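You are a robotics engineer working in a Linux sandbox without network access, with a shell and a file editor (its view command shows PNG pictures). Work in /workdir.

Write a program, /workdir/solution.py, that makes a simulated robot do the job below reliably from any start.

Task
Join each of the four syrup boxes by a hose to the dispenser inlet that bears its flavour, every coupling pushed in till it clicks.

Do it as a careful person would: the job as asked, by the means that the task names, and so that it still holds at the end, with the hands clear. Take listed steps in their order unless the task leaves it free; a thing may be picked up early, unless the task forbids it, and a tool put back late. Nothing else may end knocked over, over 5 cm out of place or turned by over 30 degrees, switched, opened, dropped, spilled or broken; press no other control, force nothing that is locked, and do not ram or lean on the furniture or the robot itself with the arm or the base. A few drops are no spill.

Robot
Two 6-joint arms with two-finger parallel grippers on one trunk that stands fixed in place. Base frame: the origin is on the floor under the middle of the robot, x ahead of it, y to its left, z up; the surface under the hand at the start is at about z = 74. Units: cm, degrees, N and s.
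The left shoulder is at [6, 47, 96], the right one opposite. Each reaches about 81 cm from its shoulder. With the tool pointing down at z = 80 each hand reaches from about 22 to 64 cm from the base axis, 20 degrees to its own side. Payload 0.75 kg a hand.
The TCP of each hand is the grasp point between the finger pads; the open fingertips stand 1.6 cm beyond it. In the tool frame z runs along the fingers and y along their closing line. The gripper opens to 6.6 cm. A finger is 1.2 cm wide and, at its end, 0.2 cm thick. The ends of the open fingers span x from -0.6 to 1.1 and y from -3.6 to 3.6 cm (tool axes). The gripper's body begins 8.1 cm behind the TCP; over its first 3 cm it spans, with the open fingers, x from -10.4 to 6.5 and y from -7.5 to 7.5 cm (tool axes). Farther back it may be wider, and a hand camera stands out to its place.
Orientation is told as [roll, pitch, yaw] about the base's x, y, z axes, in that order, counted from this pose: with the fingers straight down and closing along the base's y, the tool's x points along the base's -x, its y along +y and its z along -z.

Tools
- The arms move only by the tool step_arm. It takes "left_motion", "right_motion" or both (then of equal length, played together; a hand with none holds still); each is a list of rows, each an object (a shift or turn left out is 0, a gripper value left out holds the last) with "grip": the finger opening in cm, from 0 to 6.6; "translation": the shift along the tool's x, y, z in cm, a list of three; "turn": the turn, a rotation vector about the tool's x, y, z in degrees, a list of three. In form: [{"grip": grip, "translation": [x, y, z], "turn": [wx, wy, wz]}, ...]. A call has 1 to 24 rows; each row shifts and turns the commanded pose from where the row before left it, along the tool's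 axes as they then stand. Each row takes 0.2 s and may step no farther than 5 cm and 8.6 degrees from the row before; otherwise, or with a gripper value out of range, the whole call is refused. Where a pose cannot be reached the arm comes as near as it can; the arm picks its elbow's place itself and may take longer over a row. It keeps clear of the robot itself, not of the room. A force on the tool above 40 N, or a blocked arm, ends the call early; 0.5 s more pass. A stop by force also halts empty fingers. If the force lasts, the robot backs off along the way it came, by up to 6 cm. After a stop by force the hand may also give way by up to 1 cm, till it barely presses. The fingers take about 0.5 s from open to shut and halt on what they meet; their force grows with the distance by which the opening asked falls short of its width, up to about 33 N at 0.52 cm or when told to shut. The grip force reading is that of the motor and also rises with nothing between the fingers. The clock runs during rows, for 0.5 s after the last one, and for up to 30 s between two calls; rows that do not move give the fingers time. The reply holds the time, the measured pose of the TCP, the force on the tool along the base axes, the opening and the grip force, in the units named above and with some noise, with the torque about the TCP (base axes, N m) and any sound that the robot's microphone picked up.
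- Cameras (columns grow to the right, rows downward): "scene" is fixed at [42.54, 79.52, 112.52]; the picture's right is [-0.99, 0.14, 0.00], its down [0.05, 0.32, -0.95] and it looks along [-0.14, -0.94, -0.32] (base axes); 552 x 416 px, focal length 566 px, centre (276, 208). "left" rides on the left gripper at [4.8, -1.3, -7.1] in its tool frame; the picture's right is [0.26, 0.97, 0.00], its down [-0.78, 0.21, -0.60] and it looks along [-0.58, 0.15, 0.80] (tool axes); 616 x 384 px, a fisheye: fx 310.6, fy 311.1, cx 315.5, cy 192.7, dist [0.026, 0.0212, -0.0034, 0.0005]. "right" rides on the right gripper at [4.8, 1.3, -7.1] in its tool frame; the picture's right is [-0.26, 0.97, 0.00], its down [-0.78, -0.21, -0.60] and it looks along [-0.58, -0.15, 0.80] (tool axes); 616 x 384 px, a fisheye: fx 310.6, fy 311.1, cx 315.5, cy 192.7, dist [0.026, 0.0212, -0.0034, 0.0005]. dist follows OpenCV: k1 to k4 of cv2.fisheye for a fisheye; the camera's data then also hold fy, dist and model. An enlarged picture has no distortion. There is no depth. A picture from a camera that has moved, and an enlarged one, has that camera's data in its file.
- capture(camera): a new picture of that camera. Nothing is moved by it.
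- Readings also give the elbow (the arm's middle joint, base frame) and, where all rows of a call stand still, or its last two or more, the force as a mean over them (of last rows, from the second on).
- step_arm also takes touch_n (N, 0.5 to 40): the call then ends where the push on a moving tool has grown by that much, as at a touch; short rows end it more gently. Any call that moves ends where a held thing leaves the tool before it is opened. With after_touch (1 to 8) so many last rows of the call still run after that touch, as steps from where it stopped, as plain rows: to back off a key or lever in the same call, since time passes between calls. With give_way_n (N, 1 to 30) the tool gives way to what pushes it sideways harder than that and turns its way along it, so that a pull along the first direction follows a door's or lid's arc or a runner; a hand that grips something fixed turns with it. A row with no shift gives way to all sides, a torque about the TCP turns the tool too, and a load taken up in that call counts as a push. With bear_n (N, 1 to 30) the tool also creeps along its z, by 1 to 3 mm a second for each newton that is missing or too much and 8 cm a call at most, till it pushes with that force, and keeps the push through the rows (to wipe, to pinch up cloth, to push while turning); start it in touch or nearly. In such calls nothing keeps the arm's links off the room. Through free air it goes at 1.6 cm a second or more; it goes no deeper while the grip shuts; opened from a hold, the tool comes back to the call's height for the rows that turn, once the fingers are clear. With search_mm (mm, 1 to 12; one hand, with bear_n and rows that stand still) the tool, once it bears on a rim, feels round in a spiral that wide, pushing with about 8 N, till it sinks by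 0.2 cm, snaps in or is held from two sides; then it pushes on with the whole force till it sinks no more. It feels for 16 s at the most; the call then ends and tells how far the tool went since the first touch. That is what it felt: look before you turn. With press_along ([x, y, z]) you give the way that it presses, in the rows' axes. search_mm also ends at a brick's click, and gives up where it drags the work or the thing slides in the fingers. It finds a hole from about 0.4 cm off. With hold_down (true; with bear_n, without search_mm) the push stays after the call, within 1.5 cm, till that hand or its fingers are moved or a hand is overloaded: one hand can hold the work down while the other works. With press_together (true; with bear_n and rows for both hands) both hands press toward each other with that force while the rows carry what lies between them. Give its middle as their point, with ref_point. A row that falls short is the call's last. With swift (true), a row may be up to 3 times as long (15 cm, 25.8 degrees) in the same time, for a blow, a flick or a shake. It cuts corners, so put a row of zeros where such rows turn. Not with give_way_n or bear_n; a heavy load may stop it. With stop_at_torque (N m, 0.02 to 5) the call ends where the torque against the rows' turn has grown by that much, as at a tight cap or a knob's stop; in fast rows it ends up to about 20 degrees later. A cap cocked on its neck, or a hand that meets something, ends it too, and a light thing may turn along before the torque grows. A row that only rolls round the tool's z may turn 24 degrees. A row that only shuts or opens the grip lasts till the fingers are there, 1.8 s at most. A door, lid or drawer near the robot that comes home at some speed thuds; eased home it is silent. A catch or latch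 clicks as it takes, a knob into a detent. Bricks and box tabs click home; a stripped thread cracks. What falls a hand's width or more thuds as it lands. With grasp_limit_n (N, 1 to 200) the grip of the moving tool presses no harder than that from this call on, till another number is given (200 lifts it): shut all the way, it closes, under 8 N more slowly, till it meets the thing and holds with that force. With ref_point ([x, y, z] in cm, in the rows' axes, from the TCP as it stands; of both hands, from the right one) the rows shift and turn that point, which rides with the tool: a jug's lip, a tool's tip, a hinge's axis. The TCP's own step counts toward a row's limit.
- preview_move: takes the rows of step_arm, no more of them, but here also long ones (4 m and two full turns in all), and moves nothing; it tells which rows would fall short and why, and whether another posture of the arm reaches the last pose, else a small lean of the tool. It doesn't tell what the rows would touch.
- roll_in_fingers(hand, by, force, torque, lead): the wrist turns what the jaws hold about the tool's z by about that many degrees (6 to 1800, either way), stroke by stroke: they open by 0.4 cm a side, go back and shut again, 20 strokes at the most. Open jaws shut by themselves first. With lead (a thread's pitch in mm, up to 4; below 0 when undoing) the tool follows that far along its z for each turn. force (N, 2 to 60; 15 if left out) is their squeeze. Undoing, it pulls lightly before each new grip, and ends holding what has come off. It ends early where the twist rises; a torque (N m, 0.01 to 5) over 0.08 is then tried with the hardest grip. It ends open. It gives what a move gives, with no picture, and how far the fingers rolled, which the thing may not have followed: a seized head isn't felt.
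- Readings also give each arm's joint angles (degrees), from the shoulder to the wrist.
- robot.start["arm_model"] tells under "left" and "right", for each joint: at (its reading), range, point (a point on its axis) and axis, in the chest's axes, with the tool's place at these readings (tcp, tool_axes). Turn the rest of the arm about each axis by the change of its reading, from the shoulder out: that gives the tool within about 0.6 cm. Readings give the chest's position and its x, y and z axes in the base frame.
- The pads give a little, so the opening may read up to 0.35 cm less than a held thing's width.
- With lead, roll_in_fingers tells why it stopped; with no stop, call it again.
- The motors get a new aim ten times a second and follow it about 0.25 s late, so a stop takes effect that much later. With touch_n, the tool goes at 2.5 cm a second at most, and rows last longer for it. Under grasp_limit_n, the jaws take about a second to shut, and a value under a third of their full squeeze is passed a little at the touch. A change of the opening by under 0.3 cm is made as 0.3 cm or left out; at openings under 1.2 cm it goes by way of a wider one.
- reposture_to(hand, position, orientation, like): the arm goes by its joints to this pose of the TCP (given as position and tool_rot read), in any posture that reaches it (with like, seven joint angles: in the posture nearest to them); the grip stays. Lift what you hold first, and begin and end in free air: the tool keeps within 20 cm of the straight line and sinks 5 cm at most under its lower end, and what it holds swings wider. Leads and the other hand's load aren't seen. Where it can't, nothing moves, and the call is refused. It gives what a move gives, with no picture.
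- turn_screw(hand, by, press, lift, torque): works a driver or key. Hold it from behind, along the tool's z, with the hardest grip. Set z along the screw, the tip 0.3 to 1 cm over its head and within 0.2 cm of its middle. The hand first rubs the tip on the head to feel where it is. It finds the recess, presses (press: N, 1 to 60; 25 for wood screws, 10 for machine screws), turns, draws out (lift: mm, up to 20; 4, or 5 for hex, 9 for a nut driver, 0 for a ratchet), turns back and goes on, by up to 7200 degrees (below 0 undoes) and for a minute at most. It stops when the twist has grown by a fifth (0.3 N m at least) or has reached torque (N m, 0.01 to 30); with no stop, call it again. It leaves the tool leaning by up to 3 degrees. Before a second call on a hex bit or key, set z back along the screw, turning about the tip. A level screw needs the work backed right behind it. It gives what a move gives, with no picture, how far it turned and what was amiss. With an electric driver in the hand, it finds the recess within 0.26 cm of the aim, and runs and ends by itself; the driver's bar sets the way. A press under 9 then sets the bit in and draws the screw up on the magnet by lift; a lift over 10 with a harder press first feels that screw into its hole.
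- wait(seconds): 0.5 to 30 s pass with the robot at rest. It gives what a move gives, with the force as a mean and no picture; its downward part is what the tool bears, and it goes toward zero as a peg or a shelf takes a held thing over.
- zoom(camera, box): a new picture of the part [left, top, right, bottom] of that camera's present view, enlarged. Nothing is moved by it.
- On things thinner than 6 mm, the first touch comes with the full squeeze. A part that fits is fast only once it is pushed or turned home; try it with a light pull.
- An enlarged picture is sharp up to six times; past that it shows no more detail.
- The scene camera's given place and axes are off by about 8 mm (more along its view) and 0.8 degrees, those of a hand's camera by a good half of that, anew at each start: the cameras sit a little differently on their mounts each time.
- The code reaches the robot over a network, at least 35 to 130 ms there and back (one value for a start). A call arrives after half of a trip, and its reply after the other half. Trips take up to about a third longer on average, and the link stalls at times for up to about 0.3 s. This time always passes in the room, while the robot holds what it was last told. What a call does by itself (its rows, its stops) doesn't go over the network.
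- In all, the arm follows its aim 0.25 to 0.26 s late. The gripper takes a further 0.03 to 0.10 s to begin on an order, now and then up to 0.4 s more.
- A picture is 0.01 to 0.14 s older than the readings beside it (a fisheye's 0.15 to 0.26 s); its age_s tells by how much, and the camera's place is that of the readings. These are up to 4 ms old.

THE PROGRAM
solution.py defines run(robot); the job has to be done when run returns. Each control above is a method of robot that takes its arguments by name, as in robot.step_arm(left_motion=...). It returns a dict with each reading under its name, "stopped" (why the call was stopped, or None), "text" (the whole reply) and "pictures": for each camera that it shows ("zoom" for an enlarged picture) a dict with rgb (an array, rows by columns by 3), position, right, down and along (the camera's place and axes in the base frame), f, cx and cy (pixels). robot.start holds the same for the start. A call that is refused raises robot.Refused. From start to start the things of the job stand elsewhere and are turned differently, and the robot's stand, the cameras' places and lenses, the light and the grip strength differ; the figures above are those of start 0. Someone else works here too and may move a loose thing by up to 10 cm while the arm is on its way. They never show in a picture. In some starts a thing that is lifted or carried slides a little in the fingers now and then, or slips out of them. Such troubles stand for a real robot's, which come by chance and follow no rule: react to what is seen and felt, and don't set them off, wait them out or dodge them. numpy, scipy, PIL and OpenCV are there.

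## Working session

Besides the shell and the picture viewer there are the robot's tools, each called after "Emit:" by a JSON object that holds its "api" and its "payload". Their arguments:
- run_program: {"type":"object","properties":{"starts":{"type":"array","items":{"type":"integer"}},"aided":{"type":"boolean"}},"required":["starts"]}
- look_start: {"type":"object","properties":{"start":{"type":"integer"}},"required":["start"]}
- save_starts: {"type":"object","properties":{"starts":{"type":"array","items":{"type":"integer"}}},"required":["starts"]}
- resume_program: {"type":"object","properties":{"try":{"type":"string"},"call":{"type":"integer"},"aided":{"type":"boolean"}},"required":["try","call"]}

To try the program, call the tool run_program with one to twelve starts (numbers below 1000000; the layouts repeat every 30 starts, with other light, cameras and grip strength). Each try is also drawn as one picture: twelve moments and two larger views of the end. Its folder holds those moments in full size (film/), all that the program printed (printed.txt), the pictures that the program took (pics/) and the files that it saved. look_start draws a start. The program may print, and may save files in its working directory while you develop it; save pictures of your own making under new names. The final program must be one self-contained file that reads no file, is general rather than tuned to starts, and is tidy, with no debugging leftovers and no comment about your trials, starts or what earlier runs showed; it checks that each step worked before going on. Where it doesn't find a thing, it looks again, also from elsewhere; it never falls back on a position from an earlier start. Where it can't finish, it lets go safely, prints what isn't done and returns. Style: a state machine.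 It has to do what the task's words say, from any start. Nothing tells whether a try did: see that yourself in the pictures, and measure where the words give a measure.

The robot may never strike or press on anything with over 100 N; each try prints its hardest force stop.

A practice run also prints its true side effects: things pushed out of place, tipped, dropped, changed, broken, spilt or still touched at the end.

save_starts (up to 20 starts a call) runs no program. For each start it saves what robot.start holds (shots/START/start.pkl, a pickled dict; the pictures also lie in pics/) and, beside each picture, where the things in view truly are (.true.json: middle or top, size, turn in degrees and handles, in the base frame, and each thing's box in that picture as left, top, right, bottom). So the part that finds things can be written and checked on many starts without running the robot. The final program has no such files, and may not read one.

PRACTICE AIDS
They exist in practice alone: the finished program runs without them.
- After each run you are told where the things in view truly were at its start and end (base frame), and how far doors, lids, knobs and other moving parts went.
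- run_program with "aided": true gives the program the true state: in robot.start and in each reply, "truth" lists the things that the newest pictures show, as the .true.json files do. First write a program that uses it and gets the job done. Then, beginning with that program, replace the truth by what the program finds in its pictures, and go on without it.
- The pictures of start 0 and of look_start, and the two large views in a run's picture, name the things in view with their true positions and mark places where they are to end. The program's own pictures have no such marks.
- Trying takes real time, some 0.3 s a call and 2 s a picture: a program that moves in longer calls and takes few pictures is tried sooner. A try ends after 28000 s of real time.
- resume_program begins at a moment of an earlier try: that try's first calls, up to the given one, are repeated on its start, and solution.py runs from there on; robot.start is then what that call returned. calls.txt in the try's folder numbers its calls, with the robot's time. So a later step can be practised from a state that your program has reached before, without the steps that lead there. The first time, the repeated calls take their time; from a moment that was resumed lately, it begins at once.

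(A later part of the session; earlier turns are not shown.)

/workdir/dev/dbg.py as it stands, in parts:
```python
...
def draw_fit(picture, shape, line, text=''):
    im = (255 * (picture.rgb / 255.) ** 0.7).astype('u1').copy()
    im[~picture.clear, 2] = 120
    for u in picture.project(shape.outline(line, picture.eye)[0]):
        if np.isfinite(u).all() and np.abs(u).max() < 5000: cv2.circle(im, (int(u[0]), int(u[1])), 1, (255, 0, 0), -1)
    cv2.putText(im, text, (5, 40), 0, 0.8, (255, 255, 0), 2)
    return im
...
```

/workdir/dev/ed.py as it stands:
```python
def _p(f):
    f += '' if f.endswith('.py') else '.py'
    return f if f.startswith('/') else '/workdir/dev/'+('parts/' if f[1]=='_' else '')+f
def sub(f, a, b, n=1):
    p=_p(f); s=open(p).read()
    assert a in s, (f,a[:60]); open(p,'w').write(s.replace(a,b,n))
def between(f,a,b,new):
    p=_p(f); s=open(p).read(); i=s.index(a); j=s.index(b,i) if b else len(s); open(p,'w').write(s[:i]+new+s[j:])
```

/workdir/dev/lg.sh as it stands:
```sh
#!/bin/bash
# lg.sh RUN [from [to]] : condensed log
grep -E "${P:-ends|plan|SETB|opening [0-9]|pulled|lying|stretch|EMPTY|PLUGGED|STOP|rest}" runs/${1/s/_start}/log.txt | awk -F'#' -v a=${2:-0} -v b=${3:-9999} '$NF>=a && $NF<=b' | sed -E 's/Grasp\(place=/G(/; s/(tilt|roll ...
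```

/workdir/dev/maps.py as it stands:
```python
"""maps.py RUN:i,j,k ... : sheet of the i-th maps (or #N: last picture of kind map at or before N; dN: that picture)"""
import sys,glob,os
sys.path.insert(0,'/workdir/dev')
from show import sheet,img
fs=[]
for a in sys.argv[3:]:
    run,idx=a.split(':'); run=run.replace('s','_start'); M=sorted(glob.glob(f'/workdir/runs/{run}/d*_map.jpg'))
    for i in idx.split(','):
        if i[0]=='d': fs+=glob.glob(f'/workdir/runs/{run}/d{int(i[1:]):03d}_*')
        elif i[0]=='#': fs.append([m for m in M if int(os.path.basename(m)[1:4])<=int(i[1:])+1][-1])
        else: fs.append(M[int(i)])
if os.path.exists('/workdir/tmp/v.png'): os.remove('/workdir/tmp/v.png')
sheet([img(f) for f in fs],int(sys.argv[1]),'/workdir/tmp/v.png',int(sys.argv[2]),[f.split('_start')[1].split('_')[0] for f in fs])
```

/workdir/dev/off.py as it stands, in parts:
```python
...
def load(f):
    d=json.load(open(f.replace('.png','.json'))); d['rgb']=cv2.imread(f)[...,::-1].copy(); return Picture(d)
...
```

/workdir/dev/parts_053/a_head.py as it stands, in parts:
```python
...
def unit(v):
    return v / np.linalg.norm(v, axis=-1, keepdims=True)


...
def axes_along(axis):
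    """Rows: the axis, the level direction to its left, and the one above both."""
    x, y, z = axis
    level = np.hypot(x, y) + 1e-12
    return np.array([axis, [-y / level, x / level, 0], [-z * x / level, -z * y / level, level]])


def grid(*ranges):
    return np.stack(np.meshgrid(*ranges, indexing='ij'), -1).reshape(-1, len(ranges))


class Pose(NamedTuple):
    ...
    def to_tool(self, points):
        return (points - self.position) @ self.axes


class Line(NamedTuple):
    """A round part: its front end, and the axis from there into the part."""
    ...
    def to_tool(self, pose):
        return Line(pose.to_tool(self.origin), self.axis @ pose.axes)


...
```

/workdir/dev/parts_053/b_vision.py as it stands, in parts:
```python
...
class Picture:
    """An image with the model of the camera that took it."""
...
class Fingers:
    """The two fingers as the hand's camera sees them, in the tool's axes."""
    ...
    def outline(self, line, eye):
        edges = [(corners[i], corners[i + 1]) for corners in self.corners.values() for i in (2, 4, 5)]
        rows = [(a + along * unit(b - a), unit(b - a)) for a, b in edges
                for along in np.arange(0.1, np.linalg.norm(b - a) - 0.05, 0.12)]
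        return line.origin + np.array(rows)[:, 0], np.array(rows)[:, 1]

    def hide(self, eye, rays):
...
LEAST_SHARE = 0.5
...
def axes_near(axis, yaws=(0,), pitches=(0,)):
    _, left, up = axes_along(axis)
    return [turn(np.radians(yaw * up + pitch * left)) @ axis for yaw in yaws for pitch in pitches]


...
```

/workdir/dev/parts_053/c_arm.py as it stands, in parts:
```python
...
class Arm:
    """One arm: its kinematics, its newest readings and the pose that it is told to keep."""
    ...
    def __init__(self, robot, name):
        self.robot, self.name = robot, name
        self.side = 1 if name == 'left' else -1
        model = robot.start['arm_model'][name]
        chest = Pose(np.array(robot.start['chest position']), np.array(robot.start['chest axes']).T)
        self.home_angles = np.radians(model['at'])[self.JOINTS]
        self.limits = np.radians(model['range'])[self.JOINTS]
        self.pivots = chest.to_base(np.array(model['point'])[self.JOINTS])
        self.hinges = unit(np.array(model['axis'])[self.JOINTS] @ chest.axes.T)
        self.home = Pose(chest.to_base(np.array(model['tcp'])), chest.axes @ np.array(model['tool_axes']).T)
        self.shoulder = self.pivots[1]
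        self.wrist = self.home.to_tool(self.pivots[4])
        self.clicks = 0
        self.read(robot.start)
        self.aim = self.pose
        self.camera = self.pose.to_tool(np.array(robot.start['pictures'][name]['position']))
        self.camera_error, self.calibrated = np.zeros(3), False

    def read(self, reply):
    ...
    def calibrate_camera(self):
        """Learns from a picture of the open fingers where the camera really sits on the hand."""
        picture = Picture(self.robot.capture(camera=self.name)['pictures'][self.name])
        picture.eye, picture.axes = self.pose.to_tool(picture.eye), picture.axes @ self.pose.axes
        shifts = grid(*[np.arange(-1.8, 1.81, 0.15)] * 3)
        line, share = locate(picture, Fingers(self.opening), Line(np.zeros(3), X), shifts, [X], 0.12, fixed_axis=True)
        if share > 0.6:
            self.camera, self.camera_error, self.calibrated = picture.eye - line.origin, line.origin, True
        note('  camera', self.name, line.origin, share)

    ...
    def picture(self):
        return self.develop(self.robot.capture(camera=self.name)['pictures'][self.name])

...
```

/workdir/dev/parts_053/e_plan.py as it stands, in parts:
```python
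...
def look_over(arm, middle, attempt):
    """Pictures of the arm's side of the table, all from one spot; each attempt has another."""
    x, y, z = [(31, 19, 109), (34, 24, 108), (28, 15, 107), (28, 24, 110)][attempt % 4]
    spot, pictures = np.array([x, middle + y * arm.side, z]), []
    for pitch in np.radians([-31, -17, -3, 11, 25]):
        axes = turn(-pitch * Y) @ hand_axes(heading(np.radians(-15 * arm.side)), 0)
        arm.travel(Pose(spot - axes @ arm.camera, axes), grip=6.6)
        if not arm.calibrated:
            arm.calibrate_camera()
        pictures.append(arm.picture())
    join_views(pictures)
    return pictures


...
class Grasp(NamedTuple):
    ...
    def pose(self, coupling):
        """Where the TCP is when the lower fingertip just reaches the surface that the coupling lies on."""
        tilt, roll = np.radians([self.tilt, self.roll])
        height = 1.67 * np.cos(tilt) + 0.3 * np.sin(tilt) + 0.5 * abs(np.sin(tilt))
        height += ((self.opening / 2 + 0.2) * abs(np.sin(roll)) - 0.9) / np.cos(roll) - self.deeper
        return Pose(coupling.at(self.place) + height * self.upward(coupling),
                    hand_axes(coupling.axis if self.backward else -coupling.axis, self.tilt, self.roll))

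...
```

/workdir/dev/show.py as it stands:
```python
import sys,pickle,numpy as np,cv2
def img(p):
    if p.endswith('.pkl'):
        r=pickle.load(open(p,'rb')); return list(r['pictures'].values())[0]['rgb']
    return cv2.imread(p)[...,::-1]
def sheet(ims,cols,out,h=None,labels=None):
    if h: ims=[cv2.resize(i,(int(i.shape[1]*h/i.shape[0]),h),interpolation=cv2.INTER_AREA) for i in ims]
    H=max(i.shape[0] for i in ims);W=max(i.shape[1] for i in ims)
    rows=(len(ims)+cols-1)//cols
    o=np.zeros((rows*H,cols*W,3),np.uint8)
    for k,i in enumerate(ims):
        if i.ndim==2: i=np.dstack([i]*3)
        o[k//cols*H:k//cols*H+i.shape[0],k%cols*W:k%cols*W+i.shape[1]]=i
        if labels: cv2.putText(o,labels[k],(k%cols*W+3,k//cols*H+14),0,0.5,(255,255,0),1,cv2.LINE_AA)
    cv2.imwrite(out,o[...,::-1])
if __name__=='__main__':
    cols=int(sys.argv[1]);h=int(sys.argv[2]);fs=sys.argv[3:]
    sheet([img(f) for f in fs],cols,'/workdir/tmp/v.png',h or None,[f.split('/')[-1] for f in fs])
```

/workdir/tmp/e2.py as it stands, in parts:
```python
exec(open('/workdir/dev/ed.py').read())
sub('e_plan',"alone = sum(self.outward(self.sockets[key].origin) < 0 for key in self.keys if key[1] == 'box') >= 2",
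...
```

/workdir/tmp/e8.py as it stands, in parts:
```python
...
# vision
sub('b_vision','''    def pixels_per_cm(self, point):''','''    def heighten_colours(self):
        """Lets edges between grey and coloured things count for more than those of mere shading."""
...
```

View /workdir/tmp/v.png

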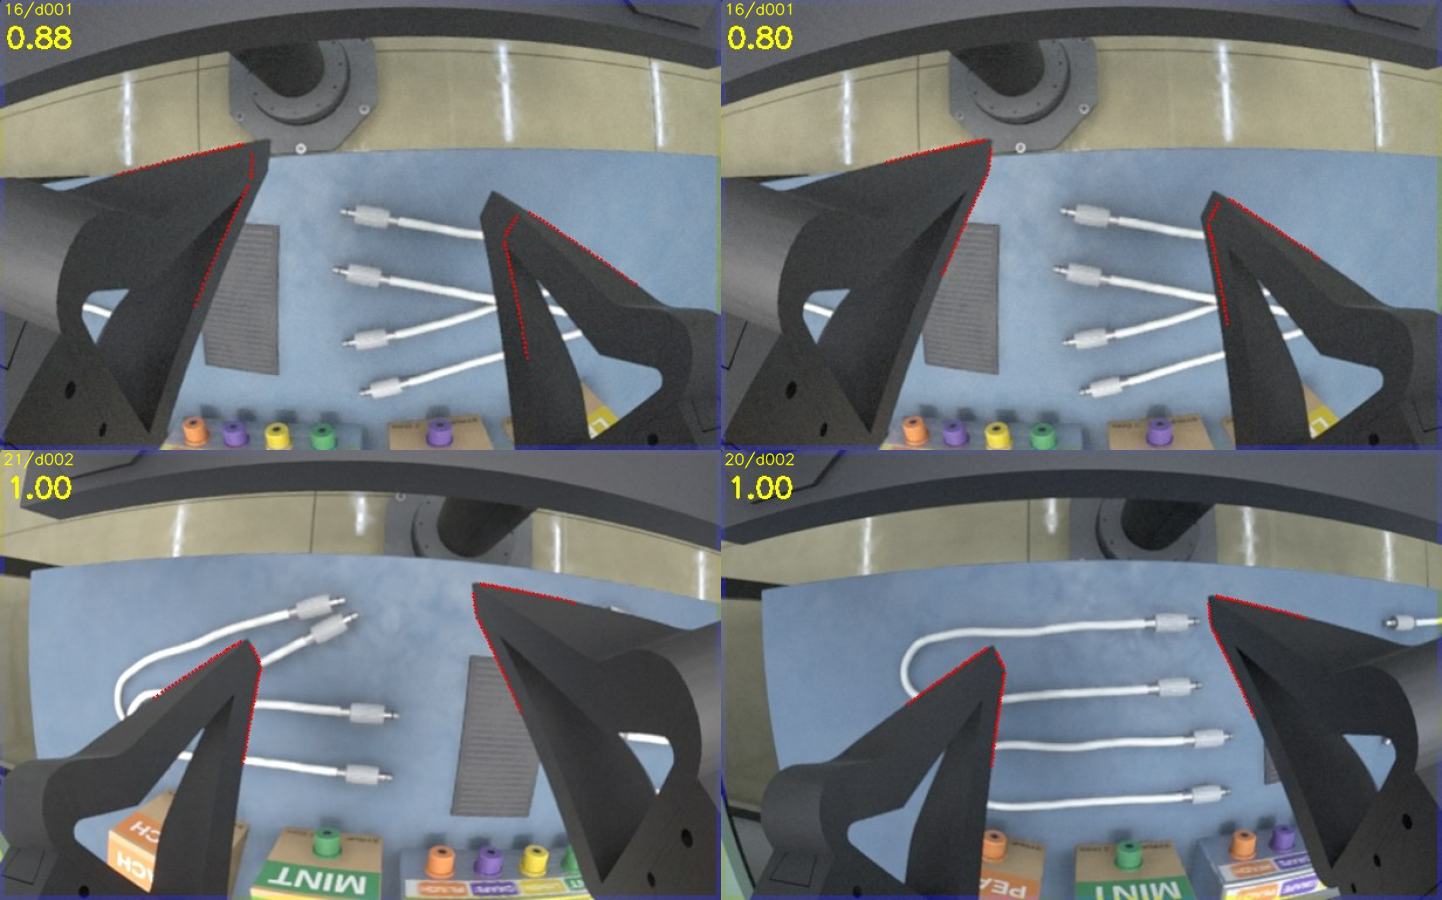

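```bash
cd /workdir; cat dev/off.py | head -30; cat > tmp/cal.py <<'EOF'
exec(open('/workdir/dev/off.py').read())
from multiprocessing import Pool
import glob
locate,refine=_locate,_refine
def one(a):
    st,name,fs=a; S=pickle.load(open(f'/workdir/shots/{st}/start.pkl','rb')); arm=Arm(types.SimpleNamespace(start=S),name); out=[]; ims=[]
    for f in fs:
        d=pickle.load(open(f,'rb')); rgbs=[cv2.imdecode(p['rgb'],1) for p in d['pictures']]
        def pic(rgb):
            p=Picture({**S['pictures'][name],'rgb':rgb}); p.eye,p.axes=arm.pose.to_tool(p.eye),p.axes@arm.pose.axes; return p
        P=[pic(r) for r in rgbs]; logs=np.array([p.log for p in P]); shifts=grid(*[np.arange(-1.8,1.81,0.15)]*3); row=[]
        for kind in ('one','std','max'):
            p=pic(rgbs[0])
            if kind=='std': p.log=np.log(np.maximum(np.ptp(np.exp(logs),axis=0),40))
            if kind=='max': m=np.exp(logs).max(0); p.log=np.clip(m/m.mean(),0.7,1.3)
            line,share=locate(p,Fingers(6.6),Line(np.zeros(3),X),shifts,[X],0.12,fixed_axis=True); row.append(np.r_[line.origin,share])
            if not out: 
                im=(255*(p.log-p.log.min())/np.ptp(p.log)).astype('u1'); p.rgb=im; ims.append(cv2.resize(draw_fit(p,Fingers(6.6),line),None,fx=.5,fy=.5))
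        out.append(row)
    out=np.array(out); return st,name,out,np.hstack(ims)
cases=[]
for st in range(30):
    for name,side in (('left',1),('right',-1)):
        R=sorted(glob.glob(f'/workdir/runs/0[345]*_start{st}/s*.pkl'))[::-1]; fs=[]
        for f in R[::3][:14]:
            if len(fs)<3 and pickle.load(open(f,'rb'))['side']==side: fs.append(f)
        if fs: cases.append((st,name,fs))
with Pool(2) as P: res=P.map(one,cases,1)
pickle.dump(res,open('/workdir/tmp/cal.pkl','wb'))
for st,name,o,_ in res:
    ref=np.median(o[:,:,:3].reshape(-1,3),0); e=np.linalg.norm(o[:,:,:3]-ref,axis=2)
    print(st,name[0],ref,'err',e.max(0),'share',o[:,:,3].min(0))
cv2.imwrite('/workdir/tmp/v.png',np.vstack([np.hstack([r[3] for r in res[i:i+2]]) for i in range(0,24,6)])[...,::-1])
EOF
export OMP_NUM_THREADS=1 OPENBLAS_NUM_THREADS=1; time python3 tmp/cal.py
```

```text
import glob,json,os,sys,pickle,types,time
exec(''.join(open(f).read() for f in sorted(glob.glob('/workdir/dev/parts/*.py'))))
_d=open('/workdir/dev/dbg.py').read()
exec(_d.split('_locate, _refine')[0]); exec('def truth_marks'+_d.split('def truth_marks')[1].split('_truths = []')[0])
note=lambda *a: print(*[fmt(x) for x in a])
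def keep(what,*a):
    if what=='ends': _kept['ends']=a[1]
sys.path.insert(0,'/workdir/dev')
from show import sheet
def load(f):
    d=json.load(open(f.replace('.png','.json'))); d['rgb']=cv2.imread(f)[...,::-1].copy(); return Picture(d)
def views_of(f, h):
    out=[]
    for v in pickle.load(open(f,'rb'))[h]:
        p=Picture(v['data']); pose=Pose(*v['pose']); p.eye-=pose.axes@v['error']; p.leave_out(Fingers(v['opening']),pose); out.append(p)
    return out
def survey_of(f):
    d=pickle.load(open(f,'rb')); P=[]
    for st in d['pictures']:
        p=Picture.__new__(Picture); p.__dict__.update(st); p.rgb=cv2.imdecode(st['rgb'],1); p.clear=np.unpackbits(st['clear'])[:p.rgb[...,0].size].reshape(p.rgb.shape[:2]).astype(bool)
        p.log=np.log(cv2.GaussianBlur(p.rgb.astype('f4'), (0, 0), 0.8) + 15); P.append(p)
    known={k:Line(*v) for k,v in d['known'].items()} or find_sockets(socket_map(P))
    s=Survey(d['side'],P,d.get('correction',np.eye(3)),known,[k for k in d['plugged'] if k in known]); s.d=d; return s
def arms_of(start):
    r=types.SimpleNamespace(start=pickle.load(open(f'/workdir/shots/{start%30}/start.pkl','rb')))
    return {1:Arm(r,'left'),-1:Arm(r,'right')}
def picture_of(st):
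    p=Picture.__new__(Picture); p.__dict__.update(st); p.rgb=cv2.imdecode(st['rgb'],1); p.clear=np.unpackbits(st['clear'])[:p.rgb[...,0].size].reshape(p.rgb.shape[:2]).astype(bool)
    p.log=np.log(cv2.GaussianBlur(p.rgb.astype('f4'), (0, 0), 0.8) + 15); return pTraceback (most recent call last):
  File "/workdir/tmp/cal.py", line 4, in <module>
    locate,refine=_locate,_refine
                  ^^^^^^^
NameError: name '_locate' is not defined. Did you mean: 'locate'?

real	0m0.400s
user	0m0.319s
sys	0m0.034s
```

View /workdir/tmp/v.png

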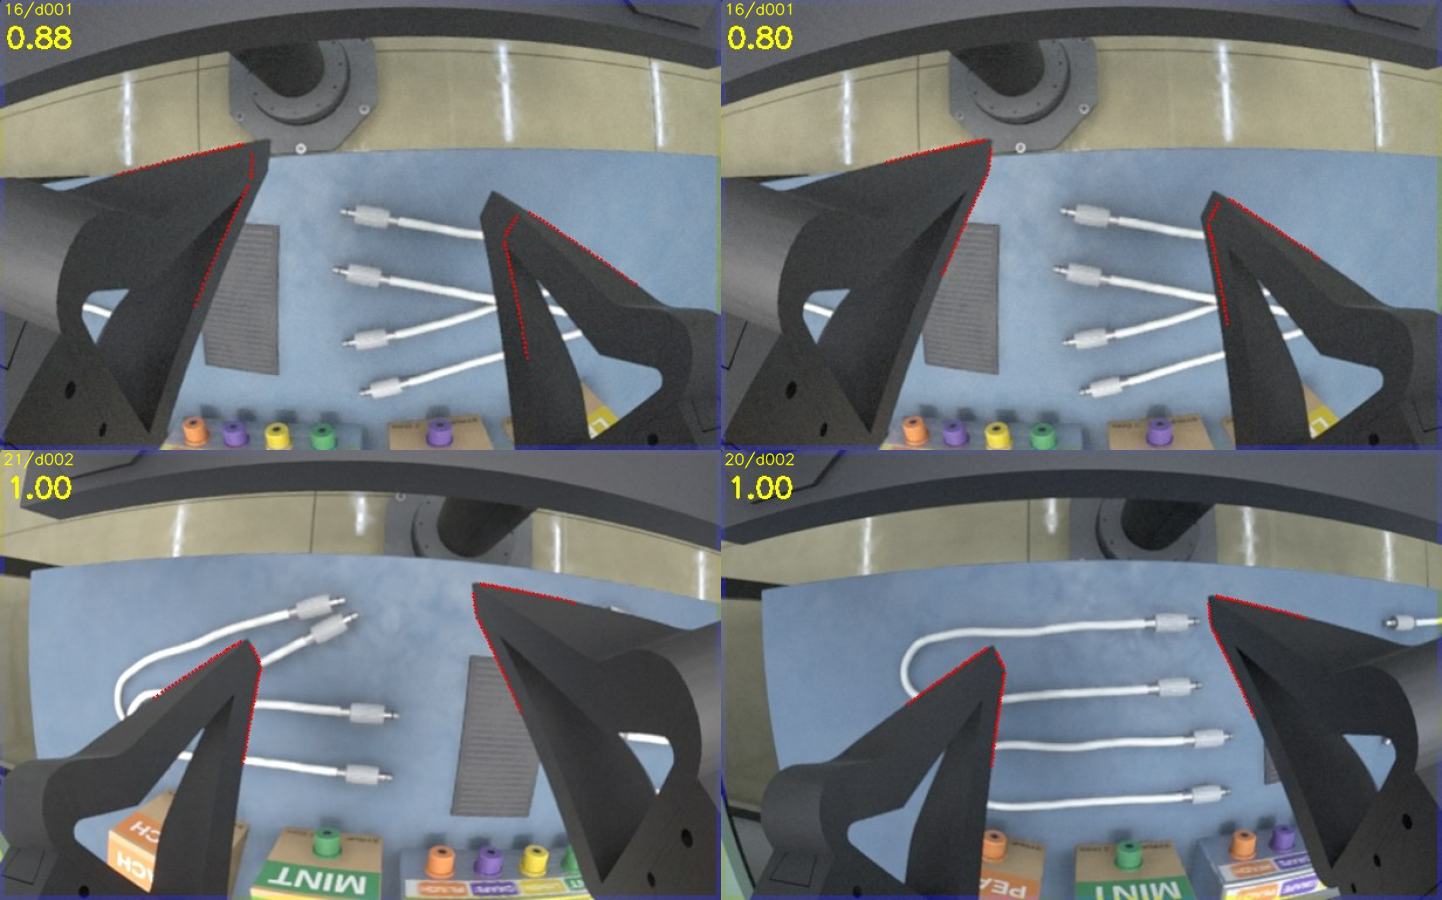

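```bash
cd /workdir; sed -i '/^locate,refine=/d' tmp/cal.py; export OMP_NUM_THREADS=1 OPENBLAS_NUM_THREADS=1; time python3 tmp/cal.py
```

```text
0 l [ 0.29 -0.23  0.51] err [0.08 0.05 0.1 ] share [0.97 0.87 0.93]
0 r [ 0.3  -0.1  -0.57] err [0.09 0.06 0.08] share [0.95 0.77 0.86]
1 l [0.35 0.15 0.15] err [0.08 0.08 0.09] share [1.   0.89 0.93]
1 r [-0.29  0.2   0.35] err [0.09 0.05 0.08] share [0.91 0.89 0.88]
2 l [-0.6  -0.39  0.17] err [0.08 0.07 0.09] share [0.95 0.9  0.9 ]
2 r [0.26 0.28 0.03] err [0.1  0.07 0.09] share [0.99 0.85 0.84]
3 l [-0.51  0.11  0.01] err [0.09 0.06 0.04] share [0.95 0.73 0.87]
3 r [-0.9   0.37  0.07] err [0.07 0.04 0.08] share [1.   0.93 0.98]
4 l [ 0.02  0.11 -0.55] err [0.08 0.07 0.1 ] share [0.92 0.8  0.86]
4 r [-0.01 -0.03  0.2 ] err [0.09 0.09 0.14] share [0.99 0.96 0.92]
5 l [-0.3   0.23  0.06] err [0.08 0.01 0.01] share [0.93 0.9  0.97]
5 r [-0.17  0.01  0.49] err [0.11 0.09 0.06] share [1.   0.98 0.98]
6 l [ 0.37 -0.08 -0.29] err [0.06 0.   0.03] share [0.96 0.89 0.87]
6 r [-0.24 -0.36  0.4 ] err [0.09 0.02 0.02] share [0.98 0.84 0.97]
7 l [1.12 0.18 0.07] err [0.08 0.01 0.01] share [0.93 0.8  0.98]
7 r [-0.01 -0.57  0.99] err [0.09 0.05 0.05] share [1.   0.92 0.98]
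8 l [-0.57 -0.23  0.14] err [0.07 0.02 0.03] share [0.86 0.87 0.76]
8 r [ 0.48 -0.06 -0.93] err [0.07 0.05 0.09] share [0.92 0.8  0.92]
9 l [ 0.71 -0.04 -0.27] err [0.12 0.01 0.03] share [0.84 0.72 0.75]
9 r [0.13 0.19 0.2 ] err [0.54 0.06 0.05] share [0.76 0.73 0.75]
10 l [-0.37  0.3   0.91] err [0.1  0.01 0.03] share [0.98 0.88 0.97]
10 r [-0.67  0.03  0.45] err [0.14 0.04 0.08] share [0.84 0.93 0.82]
11 l [-0.34  0.36  0.79] err [0.09 0.05 0.06] share [0.97 0.87 0.94]
11 r [-0.35 -0.18 -0.08] err [0.11 0.12 0.14] share [0.99 0.8  0.88]
12 l [-0.06  0.53  0.78] err [0.11 0.01 0.03] share [0.99 0.9  0.99]
12 r [ 0.16  0.38 -0.46] err [0.11 0.04 0.07] share [1.   0.88 0.91]
13 l [-0.69  0.24  0.34] err [0.1  0.06 0.08] share [0.97 0.93 0.98]
13 r [0.08 0.14 0.16] err [0.94 0.84 0.83] share [0.72 0.65 0.72]
14 l [-0.35  0.25  0.52] err [0.09 0.08 0.12] share [1.   0.89 0.95]
14 r [ 0.21 -0.01 -0.18] err [0.5  1.11 0.33] share [0.73 0.74 0.73]
15 l [-0.51  0.09  0.26] err [0.08 0.07 0.06] share [0.76 0.78 0.83]
15 r [0.36 0.15 1.17] err [0.11 0.09 0.09] share [1.   0.75 0.95]
16 l [-0.43  0.39  0.44] err [0.25 0.06 0.02] share [0.72 0.78 0.79]
16 r [-0.73  0.26  0.8 ] err [0.15 0.59 0.04] share [0.8  0.72 0.72]
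17 l [ 0.41 -0.26 -0.11] err [0.1  0.06 0.08] share [0.97 0.85 0.96]
17 r [ 0.12  0.42 -0.49] err [0.08 0.02 0.05] share [0.98 0.93 0.94]
18 l [ 0.13  0.32 -0.11] err [0.1  0.07 0.07] share [0.84 0.77 0.89]
18 r [ 0.3   0.64 -0.75] err [0.09 0.07 0.08] share [0.99 0.83 0.89]
19 l [ 0.61  0.02 -0.03] err [0.08 0.07 0.09] share [0.88 0.91 0.89]
19 r [0.27 0.21 0.87] err [0.08 0.08 0.11] share [1.   0.93 0.98]
20 l [-0.08  0.29  0.11] err [0.1  0.09 0.09] share [0.97 0.85 0.99]
20 r [-0.86  0.26  0.63] err [0.12 0.07 0.11] share [0.99 0.91 0.91]
21 l [-0.36  0.26  0.22] err [0.11 0.03 0.07] share [0.84 0.82 0.86]
21 r [-0.28 -0.35  0.26] err [0.07 0.06 0.1 ] share [0.97 0.88 0.8 ]
22 l [0.06 0.07 0.62] err [0.04 0.02 0.06] share [0.98 0.87 0.93]
22 r [ 0.52 -0.25 -0.24] err [0.11 0.01 0.02] share [0.9  0.82 0.87]
23 l [ 0.01  0.21 -0.01] err [0.1  0.02 0.05] share [0.99 0.84 0.97]
23 r [-0.97 -0.23  1.23] err [0.09 0.36 0.37] share [0.73 0.67 0.75]
27 l [ 0.48 -0.24 -0.09] err [0.06 0.01 0.05] share [0.98 0.97 0.98]
27 r [ 0.13  0.06 -0.02] err [0.08 0.05 0.1 ] share [0.97 0.88 0.89]
real	0m44.618s
user	1m20.586s
sys	0m5.394s
```

```bash
cd /workdir; cat > tmp/e3.py <<'EOF'
exec(open('/workdir/dev/ed.py').read())
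sub('b_vision',"""        rows = [(a + along * unit(b - a), unit(b - a)) for a, b in edges
                for along in np.arange(0.1, np.linalg.norm(b - a) - 0.05, 0.12)]
        return line.origin + np.array(rows)[:, 0], np.array(rows)[:, 1]
""","""        rows = np.array([(a + along * unit(b - a), unit(b - a)) for a, b in edges
                         for along in np.arange(0.1, np.linalg.norm(b - a) - 0.05, 0.12)]) @ axes_along(line.axis)
        return line.origin + rows[:, 0], rows[:, 1]
""")
sub('/workdir/tmp/cal',"shifts,[X],0.12,fixed_axis=True); row.append(np.r_[line.origin,share])","shifts,axes_near(X,(-2,0,2)),0.12); row.append(np.r_[line.origin,share,np.degrees(line.axis[1:])])")
sub('/workdir/tmp/cal',"'share',o[:,:,3].min(0))","'share',o[:,:,3].min(0),o[:,2,4:].ravel().round(1))")
EOF
python3 tmp/e3.py; cp tmp/cal.pkl tmp/cal0.pkl; export OMP_NUM_THREADS=1 OPENBLAS_NUM_THREADS=1; time python3 tmp/cal.py
```

```text
0 l [ 0.29 -0.23  0.53] err [0.09 0.04 0.09] share [1.   0.94 0.97] [-0.  -0.7 -0.1 -0.9  0.2 -0.8]
0 r [ 0.31 -0.1  -0.55] err [0.09 0.06 0.09] share [1.   0.87 0.94] [ 0.1 -0.9  0.1 -0.9  0.1 -0.7]
1 l [0.36 0.15 0.15] err [0.08 0.14 0.09] share [1.   0.91 0.93] [-0.  -0.2  0.  -0.2 -0.  -0.3]
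1 r [-0.29  0.18  0.34] err [0.09 0.05 0.07] share [0.93 0.93 0.98] [-0.3 -0.1 -0.4  0.  -0.4  0. ]
2 l [-0.6  -0.4   0.16] err [0.09 0.07 0.1 ] share [0.98 0.89 0.9 ] [-0.2 -0.2 -0.2 -0.2 -0.1 -0.4]
2 r [0.26 0.26 0.02] err [0.1  0.08 0.09] share [0.99 0.97 0.98] [-0.2 -0.4 -0.4  0.1 -0.2 -0.2]
3 l [-0.52  0.09  0.01] err [0.07 0.02 0.05] share [1.   0.84 0.96] [-0.3  0.6 -0.4  0.3 -0.3  0.3]
3 r [-0.9   0.37  0.08] err [0.07 0.04 0.08] share [1.   0.97 0.97] [ 0.  -0.5  0.1 -0.8  0.1 -0.5]
4 l [ 0.02  0.09 -0.56] err [0.07 0.1  0.12] share [0.98 0.82 0.9 ] [-0.3  0.3 -0.3 -0.  -0.3  0. ]
4 r [-0.01 -0.03  0.2 ] err [0.09 0.09 0.14] share [0.99 0.98 0.99] [-0.3 -0.3 -0.2 -0.1 -0.2 -0.1]
5 l [-0.3   0.23  0.06] err [0.08 0.01 0.02] share [0.98 0.93 0.98] [-0.1 -0.4 -0.2 -0.2]
5 r [-0.16  0.01  0.49] err [0.11 0.09 0.06] share [1.   0.97 0.99] [-0.  -0.1  0.  -0.5 -0.  -0.2]
6 l [ 0.37 -0.1  -0.3 ] err [0.05 0.   0.02] share [1.   0.97 0.96] [-0.3  0.1]
6 r [-0.24 -0.36  0.4 ] err [0.09 0.01 0.02] share [0.98 0.84 0.99] [ 0.1 -0.1  0.1 -0.   0.2  0.2]
7 l [1.12 0.18 0.07] err [0.08 0.01 0.02] share [0.93 0.8  0.98] [-0.  -0.2 -0.1 -0.2 -0.1 -0.3]
7 r [-0.   -0.58  0.98] err [0.09 0.07 0.06] share [1.   0.91 0.99] [-0.3 -0.2 -0.2 -0.3 -0.1  0. ]
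8 l [-0.57 -0.21  0.11] err [0.08 0.01 0.03] share [1.   0.92 0.98] [ 0.5 -0.2  0.5 -0.1]
8 r [ 0.48 -0.06 -0.93] err [0.07 0.06 0.11] share [0.98 0.84 0.94] [ 0.3 -0.5  0.3 -0.6  0.2 -0.5]
9 l [ 0.71 -0.06 -0.27] err [0.1  0.01 0.03] share [0.97 0.76 0.95] [-0.3  0.2 -0.2  0.1 -0.4 -0.2]
9 r [0.13 0.17 0.15] err [0.12 0.05 0.06] share [1.   0.85 0.95] [-0.5 -0.8 -0.6 -0.5 -0.3 -0. ]
10 l [-0.37  0.29  0.91] err [0.09 0.02 0.04] share [0.99 0.89 0.99] [-0.2  0.1 -0.2  0.2 -0.2 -0.1]
10 r [-0.66  0.01  0.43] err [0.12 0.06 0.08] share [0.97 0.98 1.  ] [-0.5  0.1 -0.4  0.2 -0.4 -0. ]
11 l [-0.34  0.35  0.79] err [0.09 0.06 0.07] share [0.98 0.87 1.  ] [-0.2  0.1 -0.4  0.1 -0.3  0.2]
11 r [-0.34 -0.19 -0.1 ] err [0.1  0.12 0.15] share [0.99 0.85 0.91] [-0.3 -0.1 -0.3  0.3 -0.2  0.1]
12 l [-0.06  0.53  0.79] err [0.11 0.01 0.02] share [0.99 0.9  0.98] [-0.  -0.  -0.   0.   0.   0.2]
12 r [ 0.17  0.37 -0.45] err [0.11 0.03 0.07] share [1.   0.89 0.96] [-0.1 -0.1 -0.2  0.1 -0.3 -0.1]
13 l [-0.69  0.25  0.35] err [0.11 0.07 0.08] share [0.97 0.92 0.98] [ 0.1 -0.7  0.  -0.5  0.1 -0.7]
13 r [ 0.29  0.01 -0.2 ] err [0.08 0.01 0.04] share [0.98 0.84 0.92] [-0.7 -0.2 -0.7 -0.3 -0.8 -0. ]
14 l [-0.35  0.26  0.51] err [0.08 0.08 0.12] share [1.   0.94 0.95] [0.1 0.1 0.2 0.5 0.1 0.4]
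14 r [ 0.22 -0.04 -0.19] err [0.08 0.07 0.09] share [0.98 0.87 0.95] [-0.5 -0.  -0.5  0.  -0.6 -0.1]
15 l [-0.5   0.11  0.21] err [0.07 0.07 0.08] share [0.99 0.91 0.99] [0.4 0.3 0.5 0.1 0.5 0. ]
15 r [0.37 0.15 1.17] err [0.11 0.08 0.09] share [1.   0.75 0.97] [ 0.1 -0.4  0.  -0.2  0.1 -0.5]
16 l [-0.43  0.36  0.44] err [0.09 0.02 0.02] share [0.98 0.91 0.99] [-0.5  0.1 -0.6  0.1 -0.6  0.3]
16 r [-0.73  0.23  0.72] err [0.1  0.06 0.09] share [1.   0.87 0.95] [-0.5 -0.4 -0.6 -0.4 -0.5 -0.6]
17 l [ 0.41 -0.26 -0.12] err [0.09 0.08 0.1 ] share [0.97 0.88 0.97] [ 0.1  0.2 -0.1  0.2 -0.1  0.2]
17 r [ 0.12  0.42 -0.49] err [0.08 0.03 0.05] share [0.98 0.92 0.93] [-0.2 -0.3  0.  -0.3  0.  -0.1]
18 l [ 0.14  0.34 -0.13] err [0.11 0.1  0.08] share [1.   0.76 0.94] [ 0.3 -0.5  0.2 -0.7  0.4 -0.5]
18 r [ 0.3   0.63 -0.74] err [0.09 0.07 0.08] share [0.98 0.85 0.93] [-0.1 -0.  -0.1 -0.1 -0.1  0. ]
19 l [ 0.61  0.01 -0.04] err [0.07 0.06 0.09] share [0.98 0.96 0.96] [-0.3 -0.5 -0.2 -0.5 -0.1 -0.4]
19 r [0.27 0.21 0.87] err [0.08 0.08 0.11] share [1.   0.93 1.  ] [-0.1 -0.7 -0.2 -0.1 -0.3 -0.5]
20 l [-0.08  0.28  0.11] err [0.1  0.08 0.08] share [0.98 0.84 0.96] [-0.2 -0.5  0.1 -0.3  0.  -0.8]
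20 r [-0.86  0.25  0.62] err [0.11 0.08 0.12] share [0.99 0.94 0.93] [-0.2  0.8 -0.2 -0.2 -0.2  0.4]
21 l [-0.37  0.24  0.22] err [0.09 0.04 0.07] share [0.97 0.93 0.97] [-0.4 -0.2 -0.4 -0.5 -0.4 -0.4]
21 r [-0.28 -0.37  0.24] err [0.06 0.05 0.06] share [0.98 0.96 0.94] [-0.3  0.2 -0.5  0.1 -0.4  0.3]
22 l [0.06 0.06 0.63] err [0.04 0.02 0.05] share [1.   0.89 0.93] [-0.2  0.1  0.  -0.1]
22 r [ 0.53 -0.25 -0.26] err [0.1  0.02 0.03] share [1.   0.86 0.98] [-0.2 -0.5 -0.1 -0.7 -0.3 -0.7]
23 l [0.01 0.21 0.01] err [0.12 0.03 0.04] share [1.   0.87 0.96] [-0.1 -0.1 -0.  -0.4 -0.1 -0.1]
23 r [-0.77 -0.32  0.76] err [0.1  0.04 0.08] share [1.   0.7  0.97] [-0.8 -0.3 -0.8 -0.4 -0.8 -0. ]
27 l [ 0.48 -0.25 -0.09] err [0.06 0.01 0.05] share [1.   0.98 1.  ] [-0.1  0.4 -0.1  0.2]
27 r [ 0.14  0.05 -0.02] err [0.08 0.04 0.09] share [1.   0.93 0.96] [-0.3 -0.7 -0.3 -0.4 -0.3 -0.5]
real	1m24.478s
user	2m35.687s
sys	0m7.995s
```

```bash
cd /workdir; cat > tmp/e4.py <<'EOF'
exec(open('/workdir/dev/ed.py').read())
sub('c_arm',"shifts, [X], 0.12, fixed_axis=True)\n        if share > 0.6:\n            self.camera, self.camera_error, self.calibrated = picture.eye - line.origin, line.origin, True",
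 "shifts, axes_near(X, (-2, 0, 2)), 0.12)\n        if share > max(self.camera_fit, LEAST_SHARE):\n            self.camera, self.camera_error, self.camera_fit = picture.eye - line.origin, line.origin, share")
sub('c_arm',"self.camera_error, self.calibrated = np.zeros(3), False","self.camera_error, self.camera_fit = np.zeros(3), 0.0")
sub('e_plan',"if not arm.calibrated:","if arm.camera_fit < 0.92:")
EOF
python3 tmp/e4.py; grep -n calibrated dev/*.py | cut -c1-120; python3 dev/maps.py 4 300 053s23:#3,#8,#13,#55 053s20:#27,#32,#37,#42,#63,#68,#73,#122,#127,#132,#147,#152; dev/lg.sh 053s23 3 13 | cut -c1-200;  grep -E "down.*#(7|12)$" runs/053_start23/log.txt | awk '{printf "%s/%s/%s ", $2,$3,$4}'
```

```text
 ends 0.4@[48.85 -5.25] 5.0@[43.64 -2.85] 6.1@[29.77 -7.04] 20.3@[37.59 -4.84] #3
 plan 0.00 right L([ 36.96 -30.23] [0.52 0.85 0. ]) G(3.1, 0, 0, 2.2, False, True, deeper=0) draw_free #3
 stretch [0. 0. 0.] 0.92 #5
 stretch [ 0.1 -0.06 0. ] 0.91 #6
 opening 0.52 #7
SETBACK draw_free the hose is caught #7
 ends 12.1@[51.15 -6.68] 16.6@[46.56 -4.89] 20.6@[34.33 -1.07] 69.2@[61.01 -2.61] #8
 plan 0.00 right L([ 35.15 -20.19] [-0.52 -0.85 0. ]) G(3.1, 0, 0, 3, False, True, deeper=0) draw_free #8
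 stretch [ 0.09 -0.05 0. ] 0.83 #10
 stretch [ 0.11 -0.05 0. ] 0.85 #11
 opening 0.65 #12
 ends 58.7@[ 53.39 -24.18] 62.6@[ 42.76 -22.17] 80.8@[60.55 -1.97] 106.2@[ 42.9 -47.96] #13
 plan 0.00 right L([ 43.16 -19.2] [-0.13 -0.99 0. ]) G(3.3, 25, 0, 3.4, deeper=0) carry #13
[/0.02/-0.06 [/0.04/-0.07 [/0.01/-0.05 [-0.08/-0.1/0.85] [/0.06/-0.03 [/0.06/-0.03 [/0.07/-0.05 5.10/-4.30/0.59 5.20/-2.67/0.59 5.50/-1.86/0.59 4.90/-1.32/0.59 5.00/-2.29/0.59 4.90/-1.25/0.59 4.80/-2.03/0.59 5.00/-2.50/0.59 4.80/-1.21/0.59 5.50/-2.32/0.59 5.30/-1.41/0.59 5.70/-1.44/0.59 5.00/-2.17/0.59 5.20/-1.09/0.59 4.70/-1.06/0.59 4.90/-0.87/0.59 5.10/-3.07/0.59 5.10/-17.64/0.59 [0.06/0.01/2.45] [0.1/0.09/1.98] [0.21/0.2/1.53] [0.17/0.16/1.07] [-0.01/-0.05/0.39] [-0.02/-0.05/0.18] [-0.07/0.01/0.03] 4.90/-3.94/0.70 5.30/-3.85/0.70 5.10/-1.59/0.70 4.80/-0.55/0.70 5.20/-1.39/0.70 5.00/-1.46/0.70 5.30/-1.18/0.70 5.10/-0.38/0.70 5.00/-1.92/0.70 5.20/-2.19/0.70 4.70/-2.28/0.70 5.30/-2.64/0.70 4.60/-2.60/0.70 5.40/-2.31/0.70 5.50/-1.95/0.70 4.80/-3.39/0.70 4.70/-3.67/0.70 5.30/-3.09/0.70 5.30/-3.31/0.70 
```

View /workdir/tmp/v.png

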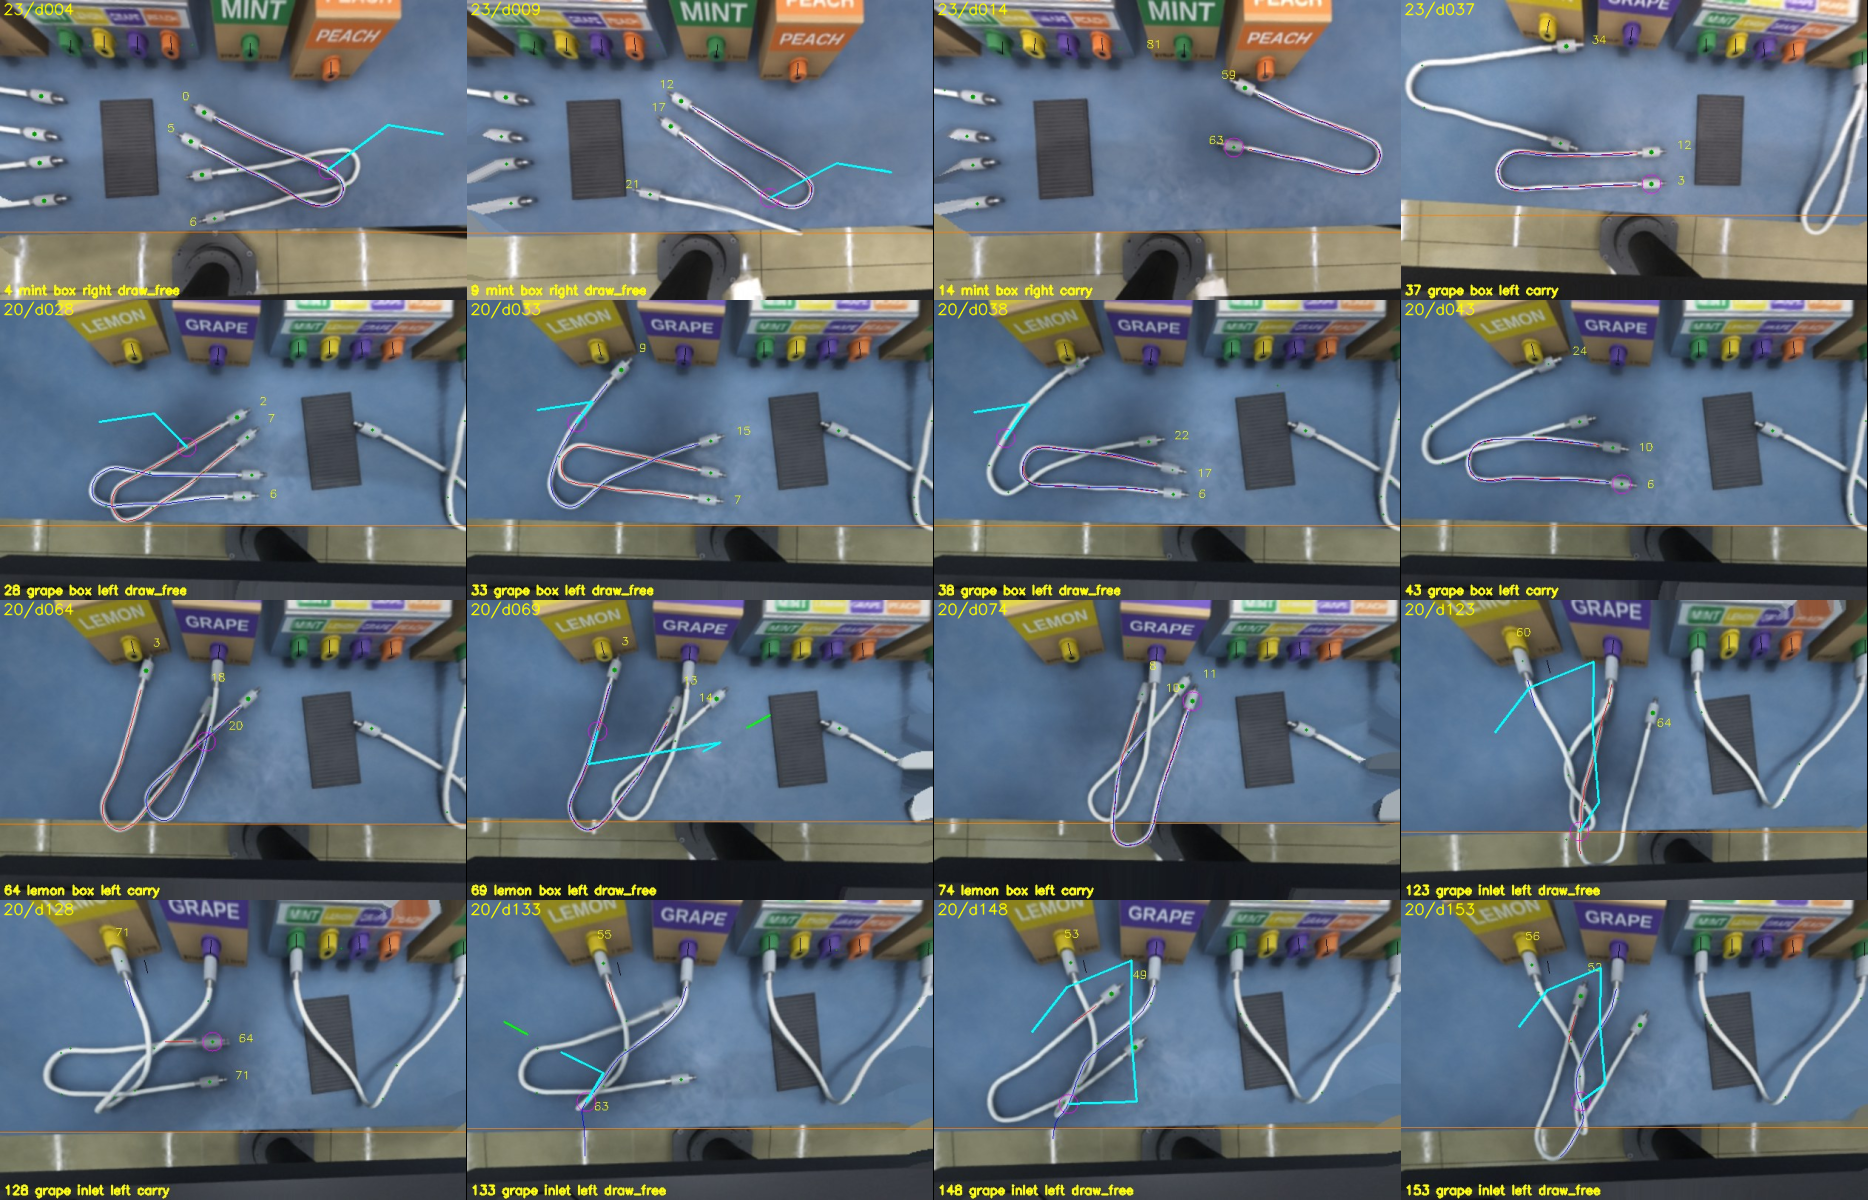

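```bash
cd /workdir; python3 dev/maps.py 4 270 053s4:#30,#35,#60,#104 053s13:#32,#37,#64,#180 053s16:#3,#8,3,#46 053s9:#3,#8,2,#76 053s3:#3,#8,2,#102 053s21:#31,#36,4,7
```

```text
(no output)
```

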